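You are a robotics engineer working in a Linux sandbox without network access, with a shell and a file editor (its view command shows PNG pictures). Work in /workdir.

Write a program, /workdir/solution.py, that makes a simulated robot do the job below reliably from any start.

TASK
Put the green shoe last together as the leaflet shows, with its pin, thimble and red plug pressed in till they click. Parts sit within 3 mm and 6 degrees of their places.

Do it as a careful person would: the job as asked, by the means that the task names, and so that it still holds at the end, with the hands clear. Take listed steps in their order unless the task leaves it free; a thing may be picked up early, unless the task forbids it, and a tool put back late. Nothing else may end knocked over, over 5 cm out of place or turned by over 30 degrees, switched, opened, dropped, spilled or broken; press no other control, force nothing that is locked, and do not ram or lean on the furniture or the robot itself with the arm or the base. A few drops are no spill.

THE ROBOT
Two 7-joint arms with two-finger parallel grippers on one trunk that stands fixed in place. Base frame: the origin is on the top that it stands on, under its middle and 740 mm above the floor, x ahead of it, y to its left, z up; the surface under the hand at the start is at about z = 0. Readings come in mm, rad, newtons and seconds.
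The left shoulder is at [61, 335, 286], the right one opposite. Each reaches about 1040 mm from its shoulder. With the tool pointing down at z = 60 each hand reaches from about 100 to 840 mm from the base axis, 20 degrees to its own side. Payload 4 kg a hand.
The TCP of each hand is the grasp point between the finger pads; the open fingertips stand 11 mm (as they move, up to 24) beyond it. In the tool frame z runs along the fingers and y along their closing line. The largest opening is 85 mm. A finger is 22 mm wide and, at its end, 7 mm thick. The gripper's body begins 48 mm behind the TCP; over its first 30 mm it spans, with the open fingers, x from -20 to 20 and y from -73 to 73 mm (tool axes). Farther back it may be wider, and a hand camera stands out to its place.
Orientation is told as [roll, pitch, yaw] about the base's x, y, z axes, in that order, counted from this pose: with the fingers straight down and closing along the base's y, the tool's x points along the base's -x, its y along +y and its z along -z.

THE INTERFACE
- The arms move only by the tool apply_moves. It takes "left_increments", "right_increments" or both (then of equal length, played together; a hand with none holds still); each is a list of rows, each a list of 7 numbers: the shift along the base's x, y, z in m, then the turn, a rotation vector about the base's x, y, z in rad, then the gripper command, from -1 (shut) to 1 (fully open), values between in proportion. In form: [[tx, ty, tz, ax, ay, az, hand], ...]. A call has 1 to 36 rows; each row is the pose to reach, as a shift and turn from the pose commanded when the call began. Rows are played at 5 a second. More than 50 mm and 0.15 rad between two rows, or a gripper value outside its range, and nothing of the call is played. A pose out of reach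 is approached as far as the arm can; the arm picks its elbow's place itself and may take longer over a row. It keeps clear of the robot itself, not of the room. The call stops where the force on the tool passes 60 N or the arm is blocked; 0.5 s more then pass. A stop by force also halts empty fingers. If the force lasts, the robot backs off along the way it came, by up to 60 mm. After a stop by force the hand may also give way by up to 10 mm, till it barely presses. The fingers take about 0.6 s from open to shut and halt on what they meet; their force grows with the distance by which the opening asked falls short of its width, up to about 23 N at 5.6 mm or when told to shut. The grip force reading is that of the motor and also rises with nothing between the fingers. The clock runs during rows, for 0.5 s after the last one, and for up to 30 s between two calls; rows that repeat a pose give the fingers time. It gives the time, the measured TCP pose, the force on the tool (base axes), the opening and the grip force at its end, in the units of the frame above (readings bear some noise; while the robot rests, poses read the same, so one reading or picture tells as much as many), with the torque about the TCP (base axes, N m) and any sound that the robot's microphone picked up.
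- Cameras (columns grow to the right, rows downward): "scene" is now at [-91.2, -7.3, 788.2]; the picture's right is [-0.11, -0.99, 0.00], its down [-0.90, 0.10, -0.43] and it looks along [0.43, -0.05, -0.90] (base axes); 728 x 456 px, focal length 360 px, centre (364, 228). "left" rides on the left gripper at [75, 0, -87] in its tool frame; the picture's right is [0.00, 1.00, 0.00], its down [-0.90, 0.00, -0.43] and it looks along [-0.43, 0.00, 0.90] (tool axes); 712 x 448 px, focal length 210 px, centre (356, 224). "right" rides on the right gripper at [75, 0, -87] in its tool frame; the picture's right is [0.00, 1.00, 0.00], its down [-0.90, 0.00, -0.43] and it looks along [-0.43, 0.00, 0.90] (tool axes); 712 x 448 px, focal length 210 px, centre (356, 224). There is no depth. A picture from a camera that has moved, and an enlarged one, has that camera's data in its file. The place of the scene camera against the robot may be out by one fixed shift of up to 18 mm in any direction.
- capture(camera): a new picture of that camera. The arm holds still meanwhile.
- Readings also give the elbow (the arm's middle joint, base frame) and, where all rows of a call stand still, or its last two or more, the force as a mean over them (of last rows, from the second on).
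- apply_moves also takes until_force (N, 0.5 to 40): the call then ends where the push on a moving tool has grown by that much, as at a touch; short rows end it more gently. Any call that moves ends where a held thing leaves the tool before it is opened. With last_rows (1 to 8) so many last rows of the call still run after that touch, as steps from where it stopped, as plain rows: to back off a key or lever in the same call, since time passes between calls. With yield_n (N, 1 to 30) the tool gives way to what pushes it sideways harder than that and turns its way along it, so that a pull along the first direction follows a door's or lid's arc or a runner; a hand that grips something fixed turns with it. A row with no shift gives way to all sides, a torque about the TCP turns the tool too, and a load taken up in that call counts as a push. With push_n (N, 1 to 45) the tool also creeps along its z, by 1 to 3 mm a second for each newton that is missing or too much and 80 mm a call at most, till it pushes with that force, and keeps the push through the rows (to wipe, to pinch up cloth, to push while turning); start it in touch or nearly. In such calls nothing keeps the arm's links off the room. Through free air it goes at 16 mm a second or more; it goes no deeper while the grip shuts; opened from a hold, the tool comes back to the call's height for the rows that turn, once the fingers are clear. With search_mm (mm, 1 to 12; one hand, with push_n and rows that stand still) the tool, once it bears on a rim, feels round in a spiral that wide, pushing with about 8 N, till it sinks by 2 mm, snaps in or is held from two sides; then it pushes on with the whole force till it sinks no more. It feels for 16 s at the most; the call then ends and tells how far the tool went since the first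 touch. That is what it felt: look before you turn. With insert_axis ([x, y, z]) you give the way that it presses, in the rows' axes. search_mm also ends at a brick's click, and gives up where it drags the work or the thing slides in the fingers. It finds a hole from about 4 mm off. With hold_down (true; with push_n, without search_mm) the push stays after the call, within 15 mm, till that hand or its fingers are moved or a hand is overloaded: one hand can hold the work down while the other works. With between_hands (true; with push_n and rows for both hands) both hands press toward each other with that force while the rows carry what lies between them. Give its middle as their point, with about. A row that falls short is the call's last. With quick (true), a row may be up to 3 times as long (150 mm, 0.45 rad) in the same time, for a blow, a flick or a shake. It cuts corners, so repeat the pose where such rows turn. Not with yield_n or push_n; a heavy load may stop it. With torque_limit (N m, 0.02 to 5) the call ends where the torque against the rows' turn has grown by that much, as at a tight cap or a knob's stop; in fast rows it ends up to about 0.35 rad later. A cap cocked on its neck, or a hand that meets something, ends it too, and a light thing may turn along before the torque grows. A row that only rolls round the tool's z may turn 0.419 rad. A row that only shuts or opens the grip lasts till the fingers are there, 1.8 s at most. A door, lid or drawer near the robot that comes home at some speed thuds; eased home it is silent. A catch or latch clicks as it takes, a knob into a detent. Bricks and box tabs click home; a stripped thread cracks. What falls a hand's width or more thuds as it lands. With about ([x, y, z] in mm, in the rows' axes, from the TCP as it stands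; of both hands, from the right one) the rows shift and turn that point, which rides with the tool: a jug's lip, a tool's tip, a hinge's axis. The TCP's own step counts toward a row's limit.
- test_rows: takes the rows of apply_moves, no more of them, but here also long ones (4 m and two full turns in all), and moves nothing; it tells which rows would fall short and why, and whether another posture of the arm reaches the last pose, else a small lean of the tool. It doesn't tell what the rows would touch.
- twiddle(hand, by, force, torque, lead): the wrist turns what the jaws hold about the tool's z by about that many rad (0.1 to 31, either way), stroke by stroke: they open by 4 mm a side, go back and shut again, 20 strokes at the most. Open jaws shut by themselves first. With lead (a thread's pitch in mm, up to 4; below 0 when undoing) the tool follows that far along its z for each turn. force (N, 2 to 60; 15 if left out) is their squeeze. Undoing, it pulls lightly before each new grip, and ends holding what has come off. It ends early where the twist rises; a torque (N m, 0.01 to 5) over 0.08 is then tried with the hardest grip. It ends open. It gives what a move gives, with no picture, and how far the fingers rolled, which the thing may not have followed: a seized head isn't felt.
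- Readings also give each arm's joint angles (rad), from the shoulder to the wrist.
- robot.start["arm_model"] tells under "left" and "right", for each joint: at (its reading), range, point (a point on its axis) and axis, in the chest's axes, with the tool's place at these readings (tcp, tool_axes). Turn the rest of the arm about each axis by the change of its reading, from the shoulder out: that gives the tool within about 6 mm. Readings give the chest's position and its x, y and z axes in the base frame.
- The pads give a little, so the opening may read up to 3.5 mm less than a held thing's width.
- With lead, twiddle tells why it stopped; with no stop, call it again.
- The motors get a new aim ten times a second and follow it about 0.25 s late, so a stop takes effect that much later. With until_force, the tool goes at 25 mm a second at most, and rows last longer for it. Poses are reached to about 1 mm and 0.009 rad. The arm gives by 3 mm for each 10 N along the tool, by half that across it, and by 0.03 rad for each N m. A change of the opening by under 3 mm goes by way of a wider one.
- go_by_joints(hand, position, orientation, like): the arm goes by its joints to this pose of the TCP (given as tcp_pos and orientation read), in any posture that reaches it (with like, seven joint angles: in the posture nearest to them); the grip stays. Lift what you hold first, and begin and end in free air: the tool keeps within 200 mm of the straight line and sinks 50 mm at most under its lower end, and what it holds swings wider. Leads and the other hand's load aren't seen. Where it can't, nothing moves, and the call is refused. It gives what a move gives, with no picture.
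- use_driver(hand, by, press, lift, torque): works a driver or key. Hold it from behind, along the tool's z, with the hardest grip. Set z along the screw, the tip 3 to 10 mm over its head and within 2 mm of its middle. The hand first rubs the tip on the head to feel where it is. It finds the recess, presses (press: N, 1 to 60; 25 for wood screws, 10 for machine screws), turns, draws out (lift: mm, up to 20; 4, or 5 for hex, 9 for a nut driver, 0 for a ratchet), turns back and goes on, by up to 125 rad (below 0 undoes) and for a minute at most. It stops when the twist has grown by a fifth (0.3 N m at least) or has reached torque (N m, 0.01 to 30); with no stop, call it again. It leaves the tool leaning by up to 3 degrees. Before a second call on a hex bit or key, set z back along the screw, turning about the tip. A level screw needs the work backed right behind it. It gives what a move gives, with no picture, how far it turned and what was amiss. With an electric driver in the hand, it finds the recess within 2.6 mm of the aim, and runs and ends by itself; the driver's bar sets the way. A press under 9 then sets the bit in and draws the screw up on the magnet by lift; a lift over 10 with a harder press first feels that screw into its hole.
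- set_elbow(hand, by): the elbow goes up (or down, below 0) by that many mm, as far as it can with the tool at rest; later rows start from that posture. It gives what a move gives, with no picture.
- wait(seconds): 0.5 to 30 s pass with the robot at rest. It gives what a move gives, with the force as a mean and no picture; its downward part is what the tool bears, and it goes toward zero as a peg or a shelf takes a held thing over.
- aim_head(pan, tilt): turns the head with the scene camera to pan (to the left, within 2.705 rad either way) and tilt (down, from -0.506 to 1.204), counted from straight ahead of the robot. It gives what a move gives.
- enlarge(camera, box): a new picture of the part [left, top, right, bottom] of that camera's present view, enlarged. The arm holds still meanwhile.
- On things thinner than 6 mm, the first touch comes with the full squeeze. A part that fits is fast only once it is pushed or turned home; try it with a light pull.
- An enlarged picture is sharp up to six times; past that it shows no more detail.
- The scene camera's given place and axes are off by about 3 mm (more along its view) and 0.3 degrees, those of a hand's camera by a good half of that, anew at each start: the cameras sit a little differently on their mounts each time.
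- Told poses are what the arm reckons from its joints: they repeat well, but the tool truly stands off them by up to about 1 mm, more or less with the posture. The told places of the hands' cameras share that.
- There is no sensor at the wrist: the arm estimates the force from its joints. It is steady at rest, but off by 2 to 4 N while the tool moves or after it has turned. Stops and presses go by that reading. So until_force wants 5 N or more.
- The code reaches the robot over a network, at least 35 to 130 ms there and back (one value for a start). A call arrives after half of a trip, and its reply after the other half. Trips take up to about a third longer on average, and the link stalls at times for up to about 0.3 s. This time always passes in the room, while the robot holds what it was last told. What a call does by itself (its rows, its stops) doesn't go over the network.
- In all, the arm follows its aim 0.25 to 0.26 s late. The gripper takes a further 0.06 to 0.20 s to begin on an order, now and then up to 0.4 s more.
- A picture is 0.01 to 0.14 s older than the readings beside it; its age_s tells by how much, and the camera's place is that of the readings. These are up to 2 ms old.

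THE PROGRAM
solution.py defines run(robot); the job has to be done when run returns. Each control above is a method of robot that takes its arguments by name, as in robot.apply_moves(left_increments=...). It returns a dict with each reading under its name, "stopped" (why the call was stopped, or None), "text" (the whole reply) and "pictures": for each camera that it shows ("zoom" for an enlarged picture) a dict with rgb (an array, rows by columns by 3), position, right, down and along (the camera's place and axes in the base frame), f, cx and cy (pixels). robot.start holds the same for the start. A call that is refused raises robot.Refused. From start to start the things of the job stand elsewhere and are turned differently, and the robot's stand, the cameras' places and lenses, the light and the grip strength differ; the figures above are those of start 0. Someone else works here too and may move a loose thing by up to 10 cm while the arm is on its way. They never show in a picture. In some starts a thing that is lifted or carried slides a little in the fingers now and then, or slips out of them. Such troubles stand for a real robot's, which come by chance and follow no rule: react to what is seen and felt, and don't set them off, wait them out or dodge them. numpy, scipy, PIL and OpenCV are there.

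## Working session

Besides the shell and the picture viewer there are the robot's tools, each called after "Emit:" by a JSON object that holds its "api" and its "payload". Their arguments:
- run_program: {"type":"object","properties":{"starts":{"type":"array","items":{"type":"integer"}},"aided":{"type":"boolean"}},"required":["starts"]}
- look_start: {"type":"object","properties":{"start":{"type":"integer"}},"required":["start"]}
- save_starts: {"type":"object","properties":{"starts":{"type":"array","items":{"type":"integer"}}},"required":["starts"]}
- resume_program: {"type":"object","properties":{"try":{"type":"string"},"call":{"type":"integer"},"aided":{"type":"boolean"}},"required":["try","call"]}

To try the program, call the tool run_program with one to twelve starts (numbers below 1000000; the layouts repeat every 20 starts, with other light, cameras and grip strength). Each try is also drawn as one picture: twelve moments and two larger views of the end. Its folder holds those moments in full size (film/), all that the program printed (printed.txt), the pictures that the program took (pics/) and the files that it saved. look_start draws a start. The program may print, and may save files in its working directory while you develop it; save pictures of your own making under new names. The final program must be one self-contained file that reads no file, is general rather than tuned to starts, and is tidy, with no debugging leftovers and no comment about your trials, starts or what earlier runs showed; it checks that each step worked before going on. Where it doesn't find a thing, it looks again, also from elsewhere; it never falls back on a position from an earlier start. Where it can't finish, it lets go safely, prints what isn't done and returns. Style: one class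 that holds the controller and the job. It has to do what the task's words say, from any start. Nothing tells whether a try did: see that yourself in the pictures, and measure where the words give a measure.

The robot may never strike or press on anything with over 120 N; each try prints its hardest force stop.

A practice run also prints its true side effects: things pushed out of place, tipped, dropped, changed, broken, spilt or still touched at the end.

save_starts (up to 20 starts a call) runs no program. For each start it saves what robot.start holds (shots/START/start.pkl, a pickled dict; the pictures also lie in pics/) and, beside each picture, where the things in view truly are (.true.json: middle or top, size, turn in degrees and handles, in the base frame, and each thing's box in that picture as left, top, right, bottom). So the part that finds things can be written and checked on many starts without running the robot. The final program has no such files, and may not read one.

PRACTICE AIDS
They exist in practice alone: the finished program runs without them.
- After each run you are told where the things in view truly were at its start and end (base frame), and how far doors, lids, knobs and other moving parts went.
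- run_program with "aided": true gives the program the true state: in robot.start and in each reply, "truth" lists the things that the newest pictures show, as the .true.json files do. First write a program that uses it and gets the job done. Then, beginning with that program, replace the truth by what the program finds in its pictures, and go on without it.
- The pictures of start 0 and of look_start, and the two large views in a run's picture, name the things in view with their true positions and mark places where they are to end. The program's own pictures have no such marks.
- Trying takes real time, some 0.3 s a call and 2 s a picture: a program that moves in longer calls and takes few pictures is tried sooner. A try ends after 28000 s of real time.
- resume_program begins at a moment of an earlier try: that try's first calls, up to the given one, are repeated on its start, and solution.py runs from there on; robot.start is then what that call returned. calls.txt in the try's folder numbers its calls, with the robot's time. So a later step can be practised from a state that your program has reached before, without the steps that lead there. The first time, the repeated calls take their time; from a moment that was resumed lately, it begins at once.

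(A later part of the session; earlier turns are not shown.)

```bash
cd /workdir; sed -n 1,440p src/job.py
```

```text
# ---------------------------------------------------------------- the job

# The shifts, along and across the line of sight, with which a part is offered to its place one after the other.
ASIDES = [(0, 0), (0, 0), (0.9, 0), (-0.9, 0), (0, 0.8), (0, -0.8), (1.7, 0), (-1.7, 0),
          (1, 1), (-1, -1), (1, -1), (-1, 1)]
# The shifts from which a fit is tried anew when a small part's edges are not all found.
NUDGES = np.vstack([np.zeros(3), circle(0, 0, 2, 0, 6), circle(0, 0, 4, 0, 10)])
STEPS = (HEEL, INSTEP, PIN, THIMBLE, PLUG)
WORK_MIDDLE = np.array([280.0, 0.0, 0.0])
GOOD_STAND, BAD_STAND = 9.0, 22.0
MOST_TRIES = 20


class LastAssembler:
    """Moves the robot, keeps track of the things on the table and does the job.

    A step that goes wrong raises RuntimeError; the hands are then cleared and the step is tried anew.
    """

    def __init__(self, robot):
        self.robot, self.now = robot, robot.start
        self.lenses = dict(robot.start["pictures"])
        self.mounts = {hand: inverse(self.tool(hand)) @ camera_pose(self.lenses[hand]) for hand in SIDES}
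        self.camera_errors = {camera: np.zeros(3) for camera in self.lenses}
        self.greys = dict.fromkeys(self.lenses, 0.0)
        self.aims = {hand: self.tool(hand) for hand in SIDES}
        self.openings = dict.fromkeys(SIDES, WIDEST)
        self.poses = {}
        self.load = None
        self.let_go_at = {}
        self.done = []
        self.clicked = False
        self.tries = 0
        self.dice = np.random.default_rng(0)

    # ------------------------------------------------------------ moving

    def call(self, control, **arguments):
        try:
            reply = getattr(self.robot, control)(**arguments)
        except self.robot.Refused as refusal:
            raise RuntimeError(f"{control} was refused: {refusal}") from refusal
        if "left_tcp_pos" in reply:
            self.now = reply
        self.clicked |= any("heard" in line and ("snap" in line or "click" in line) for line in reply["text"].splitlines())
        return reply

    def tool(self, hand):
        turn = Rotation.from_euler("xyz", self.now[hand + "_orientation"]).as_matrix()
        return frame(self.now[hand + "_tcp_pos"], turn @ DOWN)

    def width(self, hand):
        return self.now[hand + "_gripper_width"]

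    def balls(self, hand):
        """The hand and its load, however far that may have sagged, as balls in the tool's frame."""
        balls = hand_balls(self.width(hand))
        if self.load and self.load.hand == hand:
            cloud = SHAPES[self.load.name].cloud
            points = carry(self.load.held, cloud[::len(cloud) // 150])
            balls = np.vstack([balls, as_balls(points), as_balls(points + (0, 0, self.load.sag))])
        return balls

    def increments(self, hand, poses):
        aim, grip = self.aims[hand], 2 * self.openings[hand] / WIDEST - 1
        rows = [np.r_[(pose[:3, 3] - aim[:3, 3]) / 1000, rotvec(pose @ inverse(aim)), grip].tolist() for pose in poses]
        return {hand + "_increments": rows}

    def play(self, hand, poses, touching=False, **options):
        """Send the tool through up to 36 poses; tell whether they were all played."""
        reply = self.call("apply_moves", **self.increments(hand, poses), **options)
        aim, tool = poses[-1], self.tool(hand)
        played = not reply["stopped"] and "out of reach" not in reply["text"]
        if not played:
            aim = tool
        elif not touching:
            aim = frame(aim[:3, 3] + 0.3 * (tool[:3, 3] - aim[:3, 3]), rot(0.3 * rotvec(tool @ inverse(aim))) @ aim[:3, :3])
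        self.aims[hand] = aim
        return played

    def move(self, hand, pose, step=15.0, **options):
        """Go straight to a pose close by; tell whether the way was free."""
        way = [*between(self.aims[hand], pose, step), pose]
        free = all(self.play(hand, way[k:k + 36], **options) for k in range(0, len(way), 36))
        self.check_load()
        return free

    def go(self, hand, pose, step=15.0, **options):
        if not self.move(hand, pose, step, **options):
            raise RuntimeError(f"the {hand} hand did not get through")

    def grip(self, hand, opening, touching=False):
        self.openings[hand] = min(opening, WIDEST)
        self.play(hand, [self.aims[hand]] * 4, touching)

    def unload(self):
        """Note where the load leaves the hand; give its pose."""
        load, self.load = self.load, None
        self.let_go_at[load.name] = self.tool(load.hand) @ load.held
        return self.let_go_at[load.name]

    def check_load(self):
        load = self.load
        if load and ("left the tool" in (self.now.get("stopped") or "") or self.width(load.hand) < load.width / 4):
            self.unload()
            raise RuntimeError(f"the {load.name} is not between the fingers")

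    def travel(self, hand, goal):
        """Go to a pose on a way that keeps the arm and its load off everything."""
        legs = self.route(hand, goal)
        if not legs:
            raise RuntimeError(f"there is no free way for the {hand} hand")
        for leg in legs:
            for piece in np.array_split(leg, len(leg) // 16 + 1):
                played = self.play(hand, [*piece, piece[-1]])
                self.check_load()
                if not played:
                    raise RuntimeError(f"the {hand} hand was stopped on its way")
                if length(self.now[hand + "_elbow"] - posture(hand, piece[-1:])[2][0]) > 60:
                    self.call("set_elbow", hand=hand, by=300)

    def route(self, hand, goal):
        """The legs, as tool poses, of the lowest free way to a pose; none if there is no such way."""
        start, room, balls = self.aims[hand], self.room(), self.balls(hand)

        def clearance(poses):
            return np.min([gap(room, poses, balls), lowest(poses, balls), forearm_gap(room, hand, poses)], 0)

        ends = np.array([start, goal])
        margin, least = min(20, clearance(ends).min() - 1.5), min(10, posture(hand, ends)[0].min() - 5)
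        joint = -SIDES[hand] * self.now[hand + "_joint angles"][6]
        yaw = wrap(yaw_of(goal[:3, :3] @ DOWN) - yaw_of(start[:3, :3] @ DOWN))
        outward = unit(((start + goal)[:3, 3] / 2 - SHOULDERS[hand]) * (1, 1, 0))
        best = None
        for height, bulge in sorted(product((0, 25, 50, 80, 120, 170, 230, 300), (0, 60, -60, 130, -130, 220)),
                                    key=lambda way: way[0] + abs(way[1]) / 2):
            first, last = (raised(pose, max(0, ends[:, 2, 3].min() + height - pose[2, 3])) for pose in ends)
            ways = []
            for turn in (yaw, yaw - np.copysign(2 * np.pi, yaw)):
                across = between(first, last, 30 if bulge == 0 else 18, turn)
                across[:, :3, 3] += bulge * np.sin(np.pi * np.arange(1, len(across) + 1) / len(across))[:, None] * outward
                twist = np.unwrap(np.r_[joint, posture(hand, across)[1]])
                ways.append((abs(twist[-1]) + 3 * max(0, abs(twist).max() - 3.2) + 0.02 * abs(turn), turn, across))
            across = min(ways, key=lambda way: way[:2])[2]
            legs = [between(start, first, 20)] * int(first[2, 3] > start[2, 3]) + [across]
            legs += [between(last, goal, 20)] * int(last[2, 3] > goal[2, 3])
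            poses = np.vstack([start[None], *legs])
            if posture(hand, poses)[0].min() < least or length(np.diff(poses[:, :3, 3], axis=0)).max() > 45:
                continue
            room_left = clearance(np.vstack([poses, (poses[1:] + poses[:-1]) / 2])).min()
            if room_left >= margin:
                return legs
            if best is None or room_left > best[0]:
                best = room_left, legs
        return best[1] if best and best[0] >= min(margin, 6) else []

    def reaches(self, hand, tool, height=100):
        """Whether there is a free way to that height over a tool pose, and the robot says that it can go on down."""
        legs = self.route(hand, raised(tool, height))
        if not legs:
            return False
        way = np.vstack(legs)
        poses = [*way[::-(len(way) // 28 + 1)][::-1], *between(way[-1], tool, 30)]
        return "fall short" not in self.call("test_rows", **self.increments(hand, poses))["text"]

    def rise(self, hand, level):
        """Go straight up till the lowest point of the hand and its load is at that level."""
        short = level - lowest(self.aims[hand][None], self.balls(hand))[0]
        if short > 1:
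            self.move(hand, raised(self.aims[hand], short))

    def park(self, *hands):
        for hand in hands:
            if length(self.tool(hand)[:3, 3] - PARKS[hand][:3, 3]) > 10:
                self.rise(hand, 105 if self.poses else 300)
                self.openings[hand] = WIDEST
                self.travel(hand, PARKS[hand])

    def make_way_for(self, hand):
        self.park(*(other for other in SIDES if other != hand))

    # ------------------------------------------------------------ looking

    def enlarge(self, camera, corner, share):
        size = np.array(self.lenses[camera]["rgb"].shape[1::-1])
        bounds = [int(v) for v in (*corner, *(corner + share * size))]
        return self.call("enlarge", camera=camera, box=bounds)["pictures"]["zoom"]

    def view(self, camera, picture):
        error = self.camera_errors[camera]
        return make_view(picture, self.tool(camera)[:3, :3] @ error if camera in SIDES else error, self.greys[camera])

    def zoom(self, camera, points, margin=8.0):
        """An enlarged view of these points."""
        whole = self.view(camera, self.lenses[camera])
        if camera in SIDES:
            whole.pose = self.tool(camera) @ shifted(self.mounts[camera], self.camera_errors[camera])
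            whole.eye = whole.pose[:3, 3]
        pixels = np.clip(project(whole, points), 0, whole.size)
        share = np.clip(((np.ptp(pixels, axis=0) + 2 * margin / grain(whole, points.mean(0))) / whole.size).max(), 1 / 6, 1)
        corner = np.clip((pixels.min(0) + pixels.max(0) - share * whole.size) / 2, 0, (1 - share) * whole.size)
        return self.view(camera, self.enlarge(camera, corner, share))

    def overview(self, camera):
        """All that a camera sees, joined from four enlarged quarters."""
        height, width = self.lenses[camera]["rgb"].shape[:2]
        rows = [[self.enlarge(camera, np.array([x, y]), 0.5) for x in (0, width / 2)] for y in (0, height / 2)]
        rgb = np.vstack([np.hstack([quarter["rgb"] for quarter in row]) for row in rows])
        return self.view(camera, {**rows[0][0], "rgb": rgb})

    def level_under(self, name, points):
        """The height at which a thing would rest over each of the points: on the table, the holder or the last."""
        bases = [self.cloud(base) for base in (HOLDER, FORE) if base in self.poses and name not in (FORE, *FIXTURES)]
        return top_over(np.vstack(bases), points) if bases else np.zeros(points.shape[:-1])

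    def neighbours(self, name):
        return [(self.shape(other), pose) for other, pose in self.poses.items()
                if other != name and other in (*BLOCKS, HOLDER)]

    def screens(self, camera, name):
        """What may hide a thing from a camera."""
        screens = [(finger_shape(self.width(camera)), self.tool(camera))] if camera in SIDES else []
        if self.load and self.load.name != name:
            screens.append((SHAPES[self.load.name], self.tool(self.load.hand) @ self.load.held))
        return screens + self.neighbours(name)

    def match(self, camera, view, name, pose, reach, pivot=None, screens=()):
        """Fit a resting thing to a view: its pose, and how well it agrees in edges and colour.

        A thing on top of the last may have sunk into a hole; only a hand's camera is near enough to tell that.
        """
        shape, upright = self.shape(name), abs(pose[2, 2]) > 0.9999
        pivot = shape.middle if pivot is None else pivot
        perched = camera in SIDES and is_perched(shape, pose)
        lying = name in FITTINGS and abs(pose[2, 2] + unit(FALLEN[name][0])[2]) < 1e-3
        tilt, depth = 1e-4 if upright or lying else 0.15, shape.radius / (25 if upright else 8)
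        spread = (12, 12, 12, 0.25, 0.25, 0.25) if perched else (reach, reach, depth, tilt, tilt, reach / shape.radius)
        pose, share = fit(shape, view, pose, spread, reach, [*self.screens(camera, name), *screens], pivot=pivot)
        if not perched and (upright or carry(pose, shape.corners)[:, 2].min() < 12):
            level = self.level_under(name, carry(pose, shape.middle)) if upright else 0
            pose = resting(shape, pose, level, carry(pose, pivot) - view.eye)
        shown, whole = (len(contour(shape, pose, view.eye, 3, others)[0]) for others in (self.neighbours(name), ()))
        share *= min(1, shown / ((0.45 if perched else 0.7) * whole + 1e-9))
        return pose, share * has_tint(view, shape, pose, TINTS[name])

    def examine(self, camera, name, pose, reach, focus=None, screens=()):
        """Match a thing in a new enlarged picture, most of all at the focus, a point of its own.

        If a fitting agrees poorly, other places and other ways for it to lie are tried as well.
        """
        shape = self.shape(name)
        points = shape.corners if focus is None else shape.cloud[length(shape.cloud - focus) < 35]
        view = self.zoom(camera, carry(pose, points), reach + 6)
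        fits = [self.match(camera, view, name, pose, reach, focus, screens)]
        for shift in NUDGES:
            if name in FITTINGS and best_of(fits)[1] < 0.85:
                fits.append(self.match(camera, view, name, shifted(pose, shift), 2, focus, screens))
        for disorder in range(3):
            if name in FITTINGS and camera in SIDES and best_of(fits)[1] < 0.88:
                others = self.guesses(camera, view, name, disorder, carry(pose, shape.middle), 25)
                fits += [other for other in others if other[1] > max(0.8, best_of(fits)[1] + 0.07)]
        self.trace("measure", camera, name, view, pose, *best_of(fits))
        return best_of(fits)

    def guesses(self, camera, view, name, disorder=0, around=None, span=130):
        """The likeliest poses of a thing in a view, anywhere on the table or around a point, and their agreement."""
        shape = self.shape(name)
        slack, ways = slack_for(shape), rests(name, shape, disorder)
        if not ways:
            return []
        low, high = ((-150, -680), (780, 680)) if around is None else (around[:2] - span, around[:2] + span)
        spots = np.stack(np.meshgrid(*map(np.arange, low, high, (slack, slack)), 0.0), -1).reshape(-1, 3)
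        spots = spots[(length(spots) > 55) & (length(spots) < (900 if name in FIXTURES else 780))]
        spots[:, 2] = self.level_under(name, spots)
        if disorder == 2 and name in FITTINGS:
            spots = spots[self.room(name).query(spots)[0] < shape.radius + 3]
        for other in [(ROBOT, frame()), *((self.shape(other), pose) for other, pose in self.poses.items() if other != name)]:
            spots = spots[~hidden(*other, view, spots + carry(ways[0], shape.middle))]
        poses = scan(shape, TINTS[name], view, ways, spots, slack)[:5 + 5 * disorder] if len(spots) else []
        return sorted((self.match(camera, view, name, pose, 2 * slack) for pose in poses), key=lambda one: -one[1])

    def find(self, camera, view, name, around=None):
        """Search a view for a thing and make sure of it in an enlarged picture.

        It is looked for upright, then fallen over, then caught askew near where it left the hand. The scene camera
        is too far off to overrule what is known about a fitting that it finds in the same place.
        """
        middle, known = SHAPES[name].middle, self.poses.get(name)
        searches = [(around, 0.8), (around, 0.76)]
        if name in self.let_go_at:
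            searches.append((carry(self.let_go_at[name], middle), 0.0))
        found = [(known, {THIMBLE: 0.74, BIN: 0.45, PLUG: 0.45}.get(name, 0.6))]
        for disorder, (centre, enough) in enumerate(searches):
            for pose, share in self.guesses(camera, view, name, disorder, centre)[:3]:
                if share > min(0.5, found[0][1] - 0.1) and best_of(found)[1] < 0.82:
                    pose, share = self.examine(camera, name, pose, 3)
                    found.append((pose, share - 0.04 * disorder))
            if best_of(found)[1] > enough:
                break
        pose = best_of(found)[0]
        if known is not None and name in FITTINGS and camera == "scene":
            if length(np.cross(carry(pose, middle) - carry(known, middle), unit(carry(known, middle) - view.eye))) < 6:
                return
        if pose is not None:
            self.poses[name] = pose

    def loose_things(self):
        return [name for name in (LEAFLET, BIN, *BLOCKS, HOLDER, *FITTINGS) if name == FORE or name not in self.done]

    def survey(self, needed=()):
        """Check where all things are; look from elsewhere for those needed that the scene camera does not show."""
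        self.park(*SIDES)
        view = self.overview("scene")
        for name in self.loose_things():
            pose, share = self.match("scene", view, name, self.poses[name], 6) if name in self.poses else (None, 0)
            if share < {THIMBLE: 0.8, BIN: 0.4}.get(name, 0.6) or distance(self.shape(name), pose, self.poses[name]) > 7:
                self.find("scene", view, name)
        for hand, lookout in LOOKOUTS:
            missing = [name for name in needed if name not in self.poses]
            if missing:
                self.travel(hand, lookout)
                view = self.overview(hand)
                for name in missing:
                    self.find(hand, view, name)
                self.park(hand)

    def calibrate_hand_camera(self, hand):
        """Correct the camera's told place by where it sees its own finger pads."""
        self.grip(hand, 50)
        pads, tool = pad_shape(self.width(hand)), self.tool(hand)
        view = self.zoom(hand, carry(tool, pads.corners))
        seen, share = best_of(fit(pads, view, tool, (4, 4, 4, 1e-4, 1e-4, 1e-4), 2.5, start=tool @ frame((x, y, x)))
                              for x, y in product((-2.5, 0, 2.5), (-3, -1, 1, 3)))
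        self.trace("calibrate", hand, share, *-(inverse(tool) @ seen)[:3, 3])
        if share > 0.7:
            self.camera_errors[hand] -= (inverse(tool) @ seen)[:3, 3]
        self.grip(hand, WIDEST)

    def calibrate_scene_camera(self):
        """Correct the camera's told place, and all that it has seen, by where the hands' cameras see the parts."""
        eye = camera_pose(self.lenses["scene"])[:3, 3]
        middles = {name: carry(pose, SHAPES[name].middle) for name, pose in self.poses.items()}
        matrix, pull = np.eye(3) / 100, np.zeros(3)
        for hand in SIDES:
            view = self.overview(hand)
            for name in middles.keys() & {*BLOCKS, HOLDER, PIN, PLUG}:
                for pose, share in self.guesses(hand, view, name, around=middles[name], span=35)[:1]:
                    sight = unit(middles[name] - eye)
                    across = (np.eye(3) - np.outer(sight, sight)) * (share > 0.7)
                    matrix += across
                    pull += across @ (carry(pose, SHAPES[name].middle) - eye)
                    self.trace("pair", hand, name, share, *(carry(pose, SHAPES[name].middle) - middles[name])[:2])
        error = self.camera_errors["scene"] = np.linalg.solve(matrix, pull)
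        for name, middle in middles.items():
            self.poses[name] = shifted(self.poses[name], error - (middle - eye) * error[2] / (middle - eye)[2])

    def measure(self, hand, name, reach=4.0, focus=None, screens=()):
        """Refine the pose of a resting thing by a hand's camera; tell whether it is there."""
        found, share = self.examine(hand, name, self.poses[name], reach, focus, screens)
        if share > 0.6:
            self.poses[name] = found
        return share > 0.6

    def confirm(self, hand, name, reach=4.0, screens=()):
        """Measure a thing; break off the step if it is not as expected, and look around for it if it is not there."""
        expected = self.poses[name]
        if not self.measure(hand, name, reach, screens=screens):
            del self.poses[name]
            if not self.load:
                self.find(hand, self.overview(hand), name, carry(expected, SHAPES[name].middle))
            raise RuntimeError(f"the {name} is not where it was seen")
        if length(rotvec(self.poses[name] @ inverse(expected))) > 0.35:
            raise RuntimeError(f"the {name} does not lie as it seemed to")

    def measure_load(self, standing=False):
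        """See how the part lies in the fingers; tell how far it has slid, or infinity if it cannot be made out.

        One picture does not tell depth well: a part that still stands keeps its height, a lifted one its place
        across the fingers.
        """
        load, hand = self.load, self.load.hand
        shape, tool = SHAPES[load.name], self.tool(hand)
        pose, prior = tool @ load.held, tool @ load.first
        view, screens = self.zoom(hand, carry(pose, shape.corners)), self.screens(hand, load.name)
        self.check_load()
        pivot = carry(inverse(load.first), (0, 0, fingertip(load.width) - 5))
        spread = (2, 2, 0.15, 0.05, 0.05, 0.1) if standing else (0.15, 0.15, 3, 0.1, 0.1, 0.1)
        found, share = fit(shape, view, prior, spread, 4, screens, pose, pivot)
        if share < 0.8 and not standing:
            starts = [carry_about(pose, pivot, tool[:3, 1] * angle, (0, 0, drop))
                      for angle, drop in product((0, 0.2, -0.2, 0.45, -0.45), (0, -5, -11, 5))]
            slid, better = best_of(fit(shape, view, start, (2, 2, 3, 0.15, 0.15, 0.15), 5, screens) for start in starts)
            if better > share + 0.08:
                found, share, standing = slid, better, True
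        self.trace("load", hand, load.name, view, pose, found, share)
        load.sag = shape.radius * (share < 0.6)
        if share < 0.6:
            return np.inf
        load.held = inverse(tool) @ found
        load.first = load.held if standing else load.first
        return distance(shape, found, pose)

    def inspect(self, hand, name):
        """How high a part stands above its place in the last; None if it is not there."""
        shape, (point, entry) = SEATED[name], PLACES[name]
        screens = [(shape, self.poses[FORE] @ frame(point + UP * height)) for height in (0, entry / 2)]
        self.confirm(hand, FORE, 10, screens)
        if name in FITTINGS:
            self.measure(hand, FORE, 2, MOUTHS[name], screens)
        seat = self.poses[FORE] @ frame(point)
        view = self.zoom(hand, np.vstack([carry(raised(seat, height), shape.corners) for height in (0, entry)]))
        spread, screens = (0.3, 0.3, 3, 0.02, 0.02, 0.02), self.screens(hand, name)
        pose, share = best_of(fit(shape, view, raised(seat, z), spread, 3, screens) for z in np.arange(0, entry, 3))
        self.trace("inspect", hand, name, view, seat, pose, share)
        height = pose[2, 3] - seat[2, 3]
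        in_line = length((pose - seat)[:2, 3]) < 2.5 and -3 < height < entry + 3
        return height if share > 0.6 and in_line and has_tint(view, shape, pose, TINTS[name]) else None

    def trace(self, *a):
        pass

    # ------------------------------------------------------------ planning

    def shape(self, name):
        return STAGES[(HEEL in self.done) + (INSTEP in self.done)] if name == FORE else SHAPES[name]

    def cloud(self, name):
        points = self.shape(name).cloud
        if name == FORE:
            points = np.vstack([points, *(SHAPES[n].cloud + PLACES[n][0] for n in FITTINGS if n in self.done)])
        return carry(self.poses[name], points)

    def room(self, *without):
        """All that the hands have to keep off, as a tree of points."""
        clouds = [ROBOT.cloud] + [self.cloud(name) for name in self.poses if name not in without]
        if LEAFLET in self.poses:
            clouds.append(carry(self.poses[LEAFLET], BEHIND_LEAFLET.cloud))
        if BIN in self.poses:
```

```bash
cd /workdir; sed -n 441,869p src/job.py
```

```text
            clouds.append(WALLS.cloud + self.poses[BIN][:3, 3])
        return tree(np.vstack(clouds))

    def goals(self, name, poses, prices=0.0, on_last=False, inserting=False):
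        """Poses in which to take or leave a part, with their prices and with what stands in the way."""
        return SimpleNamespace(poses=np.array(poses), prices=np.zeros(len(poses)) + prices, inserting=inserting,
                               room=self.room(name, FORE if on_last else name),
                               last=tree(self.cloud(FORE)) if on_last else None)

    def costs(self, hand, hold, goals):
        """What each of the goals costs with the part held thus; infinite where it cannot be done."""
        tools, balls = goals.poses @ inverse(hold.held), hand_balls(hold.width + 8)
        good = (tools[:, 2, 2] < -0.45) & (abs(tools[:, 2, 1]) < 0.5)
        good[good] = lowest(tools[good], balls) > 0.4
        costs = goals.prices.copy()
        if goals.last:
            good[good] = gap(goals.last, tools[good], balls, 3) > 1.2
        if goals.inserting:
            costs += 2 * np.maximum(0, -tools[:, 2, 0])
            if hold.name in BLOCKS:
                good &= tools[:, :3, 0] @ self.poses[FORE][:3, 0] > 0.5
            if hold.name != PIN:
                good &= tools[:, 2, 2] < -0.8
        if good.any():
            costs[good] += effort(hand, tools[good], opening_for(hold.width), goals.room)
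        return np.where(good, costs, np.inf)

    def cheapest(self, hand, hold, goals, height=100, tries=3):
        """The cheapest of the goals that the hand really reaches with the part held thus; or None."""
        costs, tools = self.costs(hand, hold, goals) + self.whim(len(goals.poses)), goals.poses @ inverse(hold.held)
        marks = carry(tools, 80 * np.eye(3))
        for _ in range(tries):
            k = costs.argmin()
            if np.isfinite(costs[k]) and self.reaches(hand, tools[k], height):
                return goals.poses[k]
            costs[length(marks - marks[k]).max(1) < 40] = np.inf
        return None

    def whim(self, count=None):
        """A random surcharge that grows with the tries, so that a plan that fails is not tried for ever."""
        return 0.6 * max(0, self.tries - 2) * self.dice.random(count)

    def plan_grasp(self, name, goals):
        """The best hand and hold to take a part to one of the goals, and the part's pose, spun to suit; or None."""
        spins = [frame(turn=spin) for spin in turns(24 if name in FITTINGS else 1)]
        here = self.goals(name, self.poses[name] @ spins, on_last=is_perched(SHAPES[name], self.poses[name]))
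        choices = []
        for hand, hold in product(SIDES, holds(name)):
            cost = self.costs(hand, hold, here).min() + hold.price + self.whim()
            if np.isfinite(cost):
                choices.append((cost + self.costs(hand, hold, goals).min(), hand, hold))
        for cost, hand, hold in sorted(choices, key=lambda choice: choice[0]):
            pose = self.cheapest(hand, hold, here) if np.isfinite(cost) else None
            if pose is not None and self.cheapest(hand, hold, goals) is not None:
                return hand, hold, pose
        return None

    def plan_drag(self, name, stuck):
        """The hand, tool pose, width and shift with which to drag a part so that the stuck one gets room; or None."""
        cloud, room = self.cloud(name), self.room(name)
        tools, widths, prices = rough_holds(cloud)
        own, costs = tree(cloud), np.full((len(SIDES), len(tools)), np.inf)
        for width in np.unique(widths):
            group = widths == width
            group[group] = gap(own, tools[group], hand_balls(width + 10), 3) > 1
            if group.any():
                costs[:, group] = [effort(hand, tools[group], width + 10, room) + prices[group] for hand in SIDES]
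        body, shifts, steps = as_balls(cloud[::len(cloud) // 300 + 1]), circle(0, 0, 50, 0), np.linspace(0, 1, 6)
        gains = gap(room if name == stuck else tree(self.cloud(stuck)), np.array([frame(shift) for shift in shifts]), body, 60)
        inward = shifts @ unit((WORK_MIDDLE - cloud.mean(0)) * (1, 1, 0))
        shifts = [shifts[k] for k in np.argsort(-gains - 0.4 * inward) if gains[k] > 25][:8]
        costs += 2 * self.whim(len(tools))
        for side, k in zip(*np.unravel_index(np.argsort(costs, None)[:min(60, np.isfinite(costs).sum())], costs.shape)):
            hand = list(SIDES)[side]
            for shift in shifts if self.reaches(hand, tools[k]) else ():
                way = np.array([frame(step * shift) for step in steps])
                free = gap(room, way, body, 5)
                if free.min() > free[0] - 0.5 and np.isfinite(effort(hand, way @ tools[k], widths[k] + 10, room)).all():
                    return hand, tools[k], widths[k], shift
        return None

    def places(self, name):
        """The poses in which the fingers may leave a part in the last."""
        point, entry = PLACES[name]
        ways = [(0, 0)]
        if name in FITTINGS:
            heights = {PIN: range(1, 12, 2), THIMBLE: range(1, 22, 2), PLUG: range(1, 8)}[name]
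            ways = list(product(heights, turns(24)))
        poses = [self.poses[FORE] @ frame(point + UP * z, yaw) for z, yaw in ways]
        return self.goals(name, poses, [z / entry for z, _ in ways], on_last=True, inserting=True)

    def spots(self, name):
        """Poses on free parts of the table, priced by the moves that it takes to get a part from there to its place."""
        room, points = self.room(name), np.array(list(product(range(140, 480, 30), range(-270, 271, 30), [0.0])))
        free = np.minimum(room.query(points + 20 * UP)[0] - SHAPES[name].radius, 70)
        tools = np.array([tool_pose(point + 40 * UP, np.pi) for point in points])
        efforts = np.minimum([effort(hand, tools, WIDEST, room) for hand in SIDES], 8)
        prices = np.where(free > 10, (70 - free) / 15, 30) + efforts.mean(0) + efforts.min(0)
        chosen = []
        for k in np.argsort(prices):
            if len(chosen) < 5 and all(length(points[k] - points[other]) > 55 for other in chosen):
                chosen.append(k)
        ways = [(frame(points[k], yaw) @ pose, prices[k] - prices.min() + price, frame(points[k], yaw) @ settled)
                for k, yaw, (pose, price, settled) in product(chosen, turns(12), leavings(name))]
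        poses, prices, settled = (np.array(column) for column in zip(*ways))
        goals = self.goals(name, poses, prices)
        if name != FORE and FORE in self.poses:
            pairs, places = list(product(SIDES, holds(name))), self.places(name)
            moves = np.array([self.costs(hand, hold, goals) + hold.price for hand, hold in pairs])
            placing = in_hand = np.array([self.costs(hand, hold, places).min() for hand, hold in pairs])
            settles = cKDTree(poses.reshape(-1, 16)).query(settled.reshape(-1, 16))[1]
            for _ in range(4):
                onward = (moves + in_hand[:, None]).min(0)[settles] + 10
                in_hand = np.minimum(placing, (moves + onward).min(1))
            goals.prices += np.minimum(onward, 200)
        return goals

    def stands(self, poses):
        """The best of these poses for the forepart, priced by how awkward each makes the rest of the job."""
        moved = length(poses[:, :2, 3] - self.poses[FORE][:2, 3])
        free = np.minimum(np.where(moved > 0, gap(self.room(FORE), poses, as_balls(SHAPES[FORE].few), 60), 60),
                          gap(self.room(FORE, HEEL), poses, as_balls(SHAPES[HEEL].few), 60))
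        costs = np.where(free > 12, (60 - free) / 15, 30) + moved / 600
        for count, name in zip((800, 300, 150, 100), (HEEL, INSTEP, PIN, THIMBLE)):
            order = np.argsort(costs)[:count]
            poses, costs = poses[order], costs[order]
            if name in BLOCKS:
                tools = [max((inverse(hold.held) for hold in holds(name)), key=lambda tool: tool[0, 0] - tool[2, 2])]
            else:
                tools = presses(name)[::3 if name == THIMBLE else 1]
            room, opening = self.room(*BLOCKS[:2 if name == HEEL else 3]), opening_for(holds(name)[0].width)
            efforts = [np.min([effort(hand, poses @ tool, opening, room) for tool in tools], 0) for hand in SIDES]
            costs = costs + np.minimum(np.min(efforts, 0), 20) + np.minimum(efforts, 6).mean(0) / 2
        return self.goals(FORE, poses, costs)

    def station(self, name):
        """The hand, and its tool's pose in the last's frame, with which to press a part home; or None."""
        tools, room = self.poses[FORE] @ presses(name), self.room(FORE)
        choices = []
        for hand in SIDES:
            costs = effort(hand, tools, 30, room) + length(self.tool(hand)[:3, 3] - tools[0, :3, 3]) / 100
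            costs += [0.3 * length(rotvec(tool @ inverse(self.tool(hand)))) for tool in tools]
            choices += [(cost, hand, k) for k, cost in enumerate(costs) if np.isfinite(cost)]
        for _, hand, k in sorted(choices):
            self.make_way_for(hand)
            if self.reaches(hand, tools[k], PLACES[name][1] + 25):
                return hand, presses(name)[k]
        return None

    # ------------------------------------------------------------ handling the parts

    def pinch(self, name, hand, grasp, width, opening):
        """Bring the fingers round a part where it lies and shut them; grasp is the tool's pose in the part's frame."""
        self.make_way_for(hand)
        self.openings[hand] = opening

        def hover(level):
            tool = self.poses[name] @ grasp
            return drawn_back(tool, level - lowest(tool[None], hand_balls(width))[0] + 60 * max(0, -tool[2, 0]))

        top, balls = self.cloud(name)[:, 2].max(), hand_balls(opening)
        self.travel(hand, hover(max(105, top + 25)))
        self.confirm(hand, name, 10)
        way = np.array([drawn_back(self.poses[name] @ grasp, height) for height in (0, 20, 45, 75)])
        for other in [other for other in self.poses if other not in (name, LEAFLET, BIN)]:
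            if gap(tree(self.cloud(other)), way, balls).min() < 12:
                self.measure(hand, other, 8)
        if gap(self.room(name), way, balls).min() < 0.7:
            raise RuntimeError(f"there is no room for the fingers at the {name}")
        self.go(hand, hover(top + 15))
        self.confirm(hand, name)
        if lowest((self.poses[name] @ grasp)[None], hand_balls(width))[0] < -1:
            raise RuntimeError(f"the {name} does not lie as it seemed to")
        self.go(hand, hover(top + 4))
        self.go(hand, self.poses[name] @ grasp, 6, until_force=10)
        self.grip(hand, 0, touching=True)

    def drag(self, name, hand, tool, width, shift):
        """Pinch a part and slide it along the table."""
        self.pinch(name, hand, inverse(self.poses[name]) @ tool, width, width + 10)
        self.move(hand, shifted(self.aims[hand], shift), 4, touching=True, until_force=25)
        self.grip(hand, self.width(hand) + 14, touching=True)
        self.poses[name] = shifted(self.poses[name], shift)

    def pick_up(self, name, hand, hold, pose):
        """Take a part where it lies, see how it sits in the fingers and lift it."""
        self.poses[name], grasp = pose, inverse(hold.held)
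        self.pinch(name, hand, grasp, hold.width, opening_for(hold.width))
        held = inverse(self.tool(hand)) @ self.poses.pop(name)
        held[1, 3] -= (held @ grasp)[1, 3]
        self.load = SimpleNamespace(name=name, hand=hand, width=hold.width, held=held, first=held, sag=0.0)
        if not -6.5 < self.width(hand) - hold.width < 3.5:
            self.release()
            raise RuntimeError(f"the {name} was not gripped well")
        self.measure_load(standing=True)
        self.go(hand, raised(self.aims[hand], 25), 6)

    def holding(self, pose):
        """The tool's pose that brings the load to this pose."""
        return pose @ inverse(self.load.held)

    def release(self):
        """Let go of the load and draw the fingers off it."""
        load, pose = self.load, self.unload()
        self.grip(load.hand, max(load.width, 13) + (22 if load.name in BLOCKS else 9), touching=True)
        short = carry(pose, SHAPES[load.name].corners)[:, 2].max() - lowest(self.aims[load.hand][None], self.balls(load.hand))[0]
        self.move(load.hand, drawn_back(self.aims[load.hand], max(0, short) + 15))

    def set_down(self, goals):
        """Leave the load on the table, in the cheapest of the goals to which there is a way."""
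        name, hand, above = self.load.name, self.load.hand, 30 + self.load.sag
        pose = self.cheapest(hand, self.load, goals, above, tries=15)
        if pose is None:
            raise RuntimeError(f"there is no place in reach for the {name}")
        self.travel(hand, self.holding(raised(pose, above)))
        self.measure_load()
        if self.move(hand, self.holding(raised(pose, 5)), 5, until_force=10):
            self.move(hand, self.holding(raised(pose, -0.7)), 2, touching=True, until_force=12)
        self.release()
        self.poses[name] = resting(SHAPES[name], pose)

    def insert(self, goal):
        """Bring the load over its place in the last, feel for the way in and slide it in as far as the goal.

        Once it has entered it is not drawn out again, for it might take the last along.
        """
        name, hand = self.load.name, self.load.hand
        point, entry = PLACES[name]
        goal = shifted(inverse(self.poses[FORE]) @ goal, (-0.7 * (name == HEEL), 0, 0))
        left = goal[2, 3] - point[2]

        def at(height, aside=(0, 0)):
            tool = self.holding(self.poses[FORE] @ raised(goal, height - left))
            return shifted(tool, rot(yaw_of(tool[:3, :3] @ DOWN) * UP) @ (*aside, 0))

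        def look():
            slid = self.measure_load()
            if not np.isfinite(slid):
                raise RuntimeError(f"the {name} cannot be made out in the fingers")
            return slid

        above = 50 if name in (*BLOCKS, PIN) else entry + 8
        lookout = at(above + 12, (20 * (name in FITTINGS), 0))
        self.travel(hand, raised(lookout, 70 * max(0, -lookout[2, 0])))
        look()
        self.confirm(hand, FORE, 8)
        self.measure(hand, FORE, 2, MOUTHS[name])
        if name == INSTEP:
            for height in (above, entry + 4):
                self.go(hand, shifted(at(height), 3 * self.poses[FORE][:3, 0]), 6, until_force=10)
        else:
            self.go(hand, at(above))
        for aside in ASIDES:
            self.go(hand, at(entry + 3, aside), 5)
            if look() > 0.3:
                self.go(hand, at(entry + 3, aside), 5)
            height = max(left, entry - 5)
            free = self.move(hand, at(height, aside), 2.5, touching=True, until_force=18)
            slid = look()
            lag = (self.tool(hand) @ self.load.held)[2, 3] - point[2] - height
            self.trace("slide", hand, name, aside, free, slid, lag)
            if free and lag < 2.5:
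                self.move(hand, at(left - 1.5 * (name in BLOCKS), aside), 2.5, touching=True, until_force=18)
                return self.release()
        raise RuntimeError(f"the {name} does not go in")

    def seat(self, name):
        """See whether a part is in its place and press it home if need be; tell whether it is there."""
        station = self.station(name)
        if not station:
            self.park(*SIDES)
            raise RuntimeError(f"neither hand can get over the place of the {name}")
        (hand, press), entry, home = station, PLACES[name][1], self.clicked
        for _ in range(3):
            self.openings[hand] = 60
            self.travel(hand, raised(self.poses[FORE] @ press @ frame((25, 0, 0)), entry + 25))
            height = self.inspect(hand, name)
            if height is None:
                return False
            if (home and height < 3) or (name in BLOCKS and height < 2):
                return True
            tool = self.poses[FORE] @ press
            self.openings[hand] = 0
            self.go(hand, raised(tool, height + 20), 4)
            self.go(hand, raised(tool, height + 3), 8)
            for depth in (5, 9, 13):
                self.move(hand, raised(tool, -depth), 1.5, touching=True)
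                home = self.clicked if name in FITTINGS and depth < 13 else (self.tool(hand) - tool)[2, 3] < 1.5
                self.trace("press", hand, name, depth, self.tool(hand)[2, 3] - tool[2, 3])
                if home:
                    break
            self.move(hand, raised(tool, entry + 25), 8)
        return False

    def make_room(self):
        """Move the forepart if the last cannot well be built where it lies; tell whether it was moved."""
        here = self.stands(self.poses[FORE][None]).prices[0] if self.poses[FORE][2, 2] > 0.999 else np.inf
        if here < GOOD_STAND:
            return False
        grid = product(range(140, 480, 30), range(-150, 151, 30), turns(12))
        goals = self.stands(np.array([frame((x, y, 0), yaw) for x, y, yaw in grid]))
        self.trace("stand", "left", here, goals.prices.min())
        goals.prices[goals.prices > here - 2] = np.inf
        if np.isinf(goals.prices).all():
            return False
        plan = self.plan_grasp(FORE, goals)
        if plan:
            self.pick_up(FORE, *plan)
            self.set_down(goals)
        elif here > BAD_STAND:
            self.work_free(FORE)
        return bool(plan) or here > BAD_STAND

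    def work_free(self, name):
        """Drag a part that cannot be taken away from what hems it in, or else its nearest neighbour away from it."""
        own, movers = tree(self.cloud(name)), [name]
        gaps = {other: own.query(self.cloud(other))[0].min() for other, pose in self.poses.items()
                if other not in (name, *FIXTURES) and not is_perched(SHAPES[other], pose)}
        if gaps and min(gaps.values()) < 60:
            movers.append(min(gaps, key=gaps.get))
        for mover in movers if self.tries % 3 < 2 else movers[::-1]:
            plan = self.plan_drag(mover, name)
            if plan:
                return self.drag(mover, *plan)
        raise RuntimeError(f"neither hand can get at the {name}")

    def bring(self, name):
        """Take a part to its place in the last, or else do what gets it nearer to that."""
        self.survey([FORE, name])
        if FORE not in self.poses and self.done and PIN not in self.done:
            raise RuntimeError(f"the {self.done.pop()} may have come off")
        if FORE not in self.poses or name not in self.poses:
            self.tries += 4
            raise RuntimeError(f"the {name if FORE in self.poses else FORE} cannot be found")
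        if name == HEEL and self.make_room():
            return
        places = self.places(name)
        if not self.station(name) or all(self.cheapest(*way, places) is None for way in product(SIDES, holds(name))):
            return self.work_free(FORE)
        plan = self.plan_grasp(name, places) or self.plan_grasp(name, self.spots(name))
        if not plan:
            return self.work_free(FORE if is_perched(SHAPES[name], self.poses[name]) else name)
        self.pick_up(name, *plan)
        goal = self.cheapest(self.load.hand, self.load, self.places(name), tries=6)
        if goal is None:
            return self.set_down(self.spots(name))
        self.clicked = False
        self.insert(goal)

    def clear_hands(self):
        """Put down what is held and lift the hands off the work."""
        if self.load:
            name, hand = self.load.name, self.load.hand
            self.measure_load()
            self.rise(hand, 95 if gap(self.room(), self.aims[hand][None], self.balls(hand))[0] < 10 else 25)
            self.set_down(self.spots(name))
        for hand in SIDES:
            if self.openings[hand] == 0:
                self.grip(hand, self.width(hand) + 10, touching=True)
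            self.rise(hand, 125)

    def may_be_seated(self, name):
        """Whether a part left the hand near its place and has not been seen anywhere else since."""
        if FORE not in self.poses:
            self.survey([FORE])
        if FORE not in self.poses or name not in self.let_go_at:
            return False
        place, seen = carry(self.poses[FORE], PLACES[name][0])[:2], self.poses.get(name)
        if seen is not None and length(seen[:2, 3] - place) < 4 and seen[2, 2] > 0.99:
            del self.poses[name]
        return name not in self.poses and length(self.let_go_at[name][:2, 3] - place) < 110

    def assemble(self):
        """Get the parts home one after the other, trying anew after mishaps."""
        for _ in range(MOST_TRIES * len(STEPS)):
            if len(self.done) == len(STEPS) or self.tries >= MOST_TRIES:
                return
            name = STEPS[len(self.done)]
            try:
                self.clear_hands()
                if self.may_be_seated(name) and self.seat(name):
                    self.done.append(name)
                    self.clicked, self.tries = False, 0
                    continue
                self.bring(name)
            except RuntimeError as trouble:
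                print(f"Trying again: {trouble}.")
            self.tries += 1

    def prepare(self):
        """Clear the view, get to know the cameras and find everything."""
        self.call("aim_head", pan=0.0, tilt=1.12)
        self.park(*SIDES)
        table = np.array(list(product(range(60, 300, 10), range(-250, 250, 10), [0])))
        for camera in self.lenses:
            self.lenses[camera] = self.call("capture", camera=camera)["pictures"][camera]
            view = make_view(self.lenses[camera])
            self.greys[camera] = np.median(view.tints[indices(view, project(view, table))], 0)
        for hand in SIDES:
            self.calibrate_hand_camera(hand)
        self.survey()
        self.calibrate_scene_camera()
        if len(self.poses) < len(self.loose_things()):
            self.survey(self.loose_things())

    def finish(self):
        """Leave nothing in the hands, and the hands clear of the work."""
        try:
            self.clear_hands()
        except RuntimeError:
            if self.load:
                hand = self.load.hand
                self.move(hand, raised(self.aims[hand], -lowest(self.aims[hand][None], self.balls(hand))[0]), 5, until_force=8)
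                self.release()
        self.park(*SIDES)

    def run(self):
        try:
            self.prepare()
            self.assemble()
            self.finish()
        except RuntimeError as trouble:
            print(f"Stopped: {trouble}.")
        left = STEPS[len(self.done):]
        print("Not in place: " + ", ".join(left) + "." if left else "The shoe last is put together.")


def run(robot):
    LastAssembler(robot).run()
```

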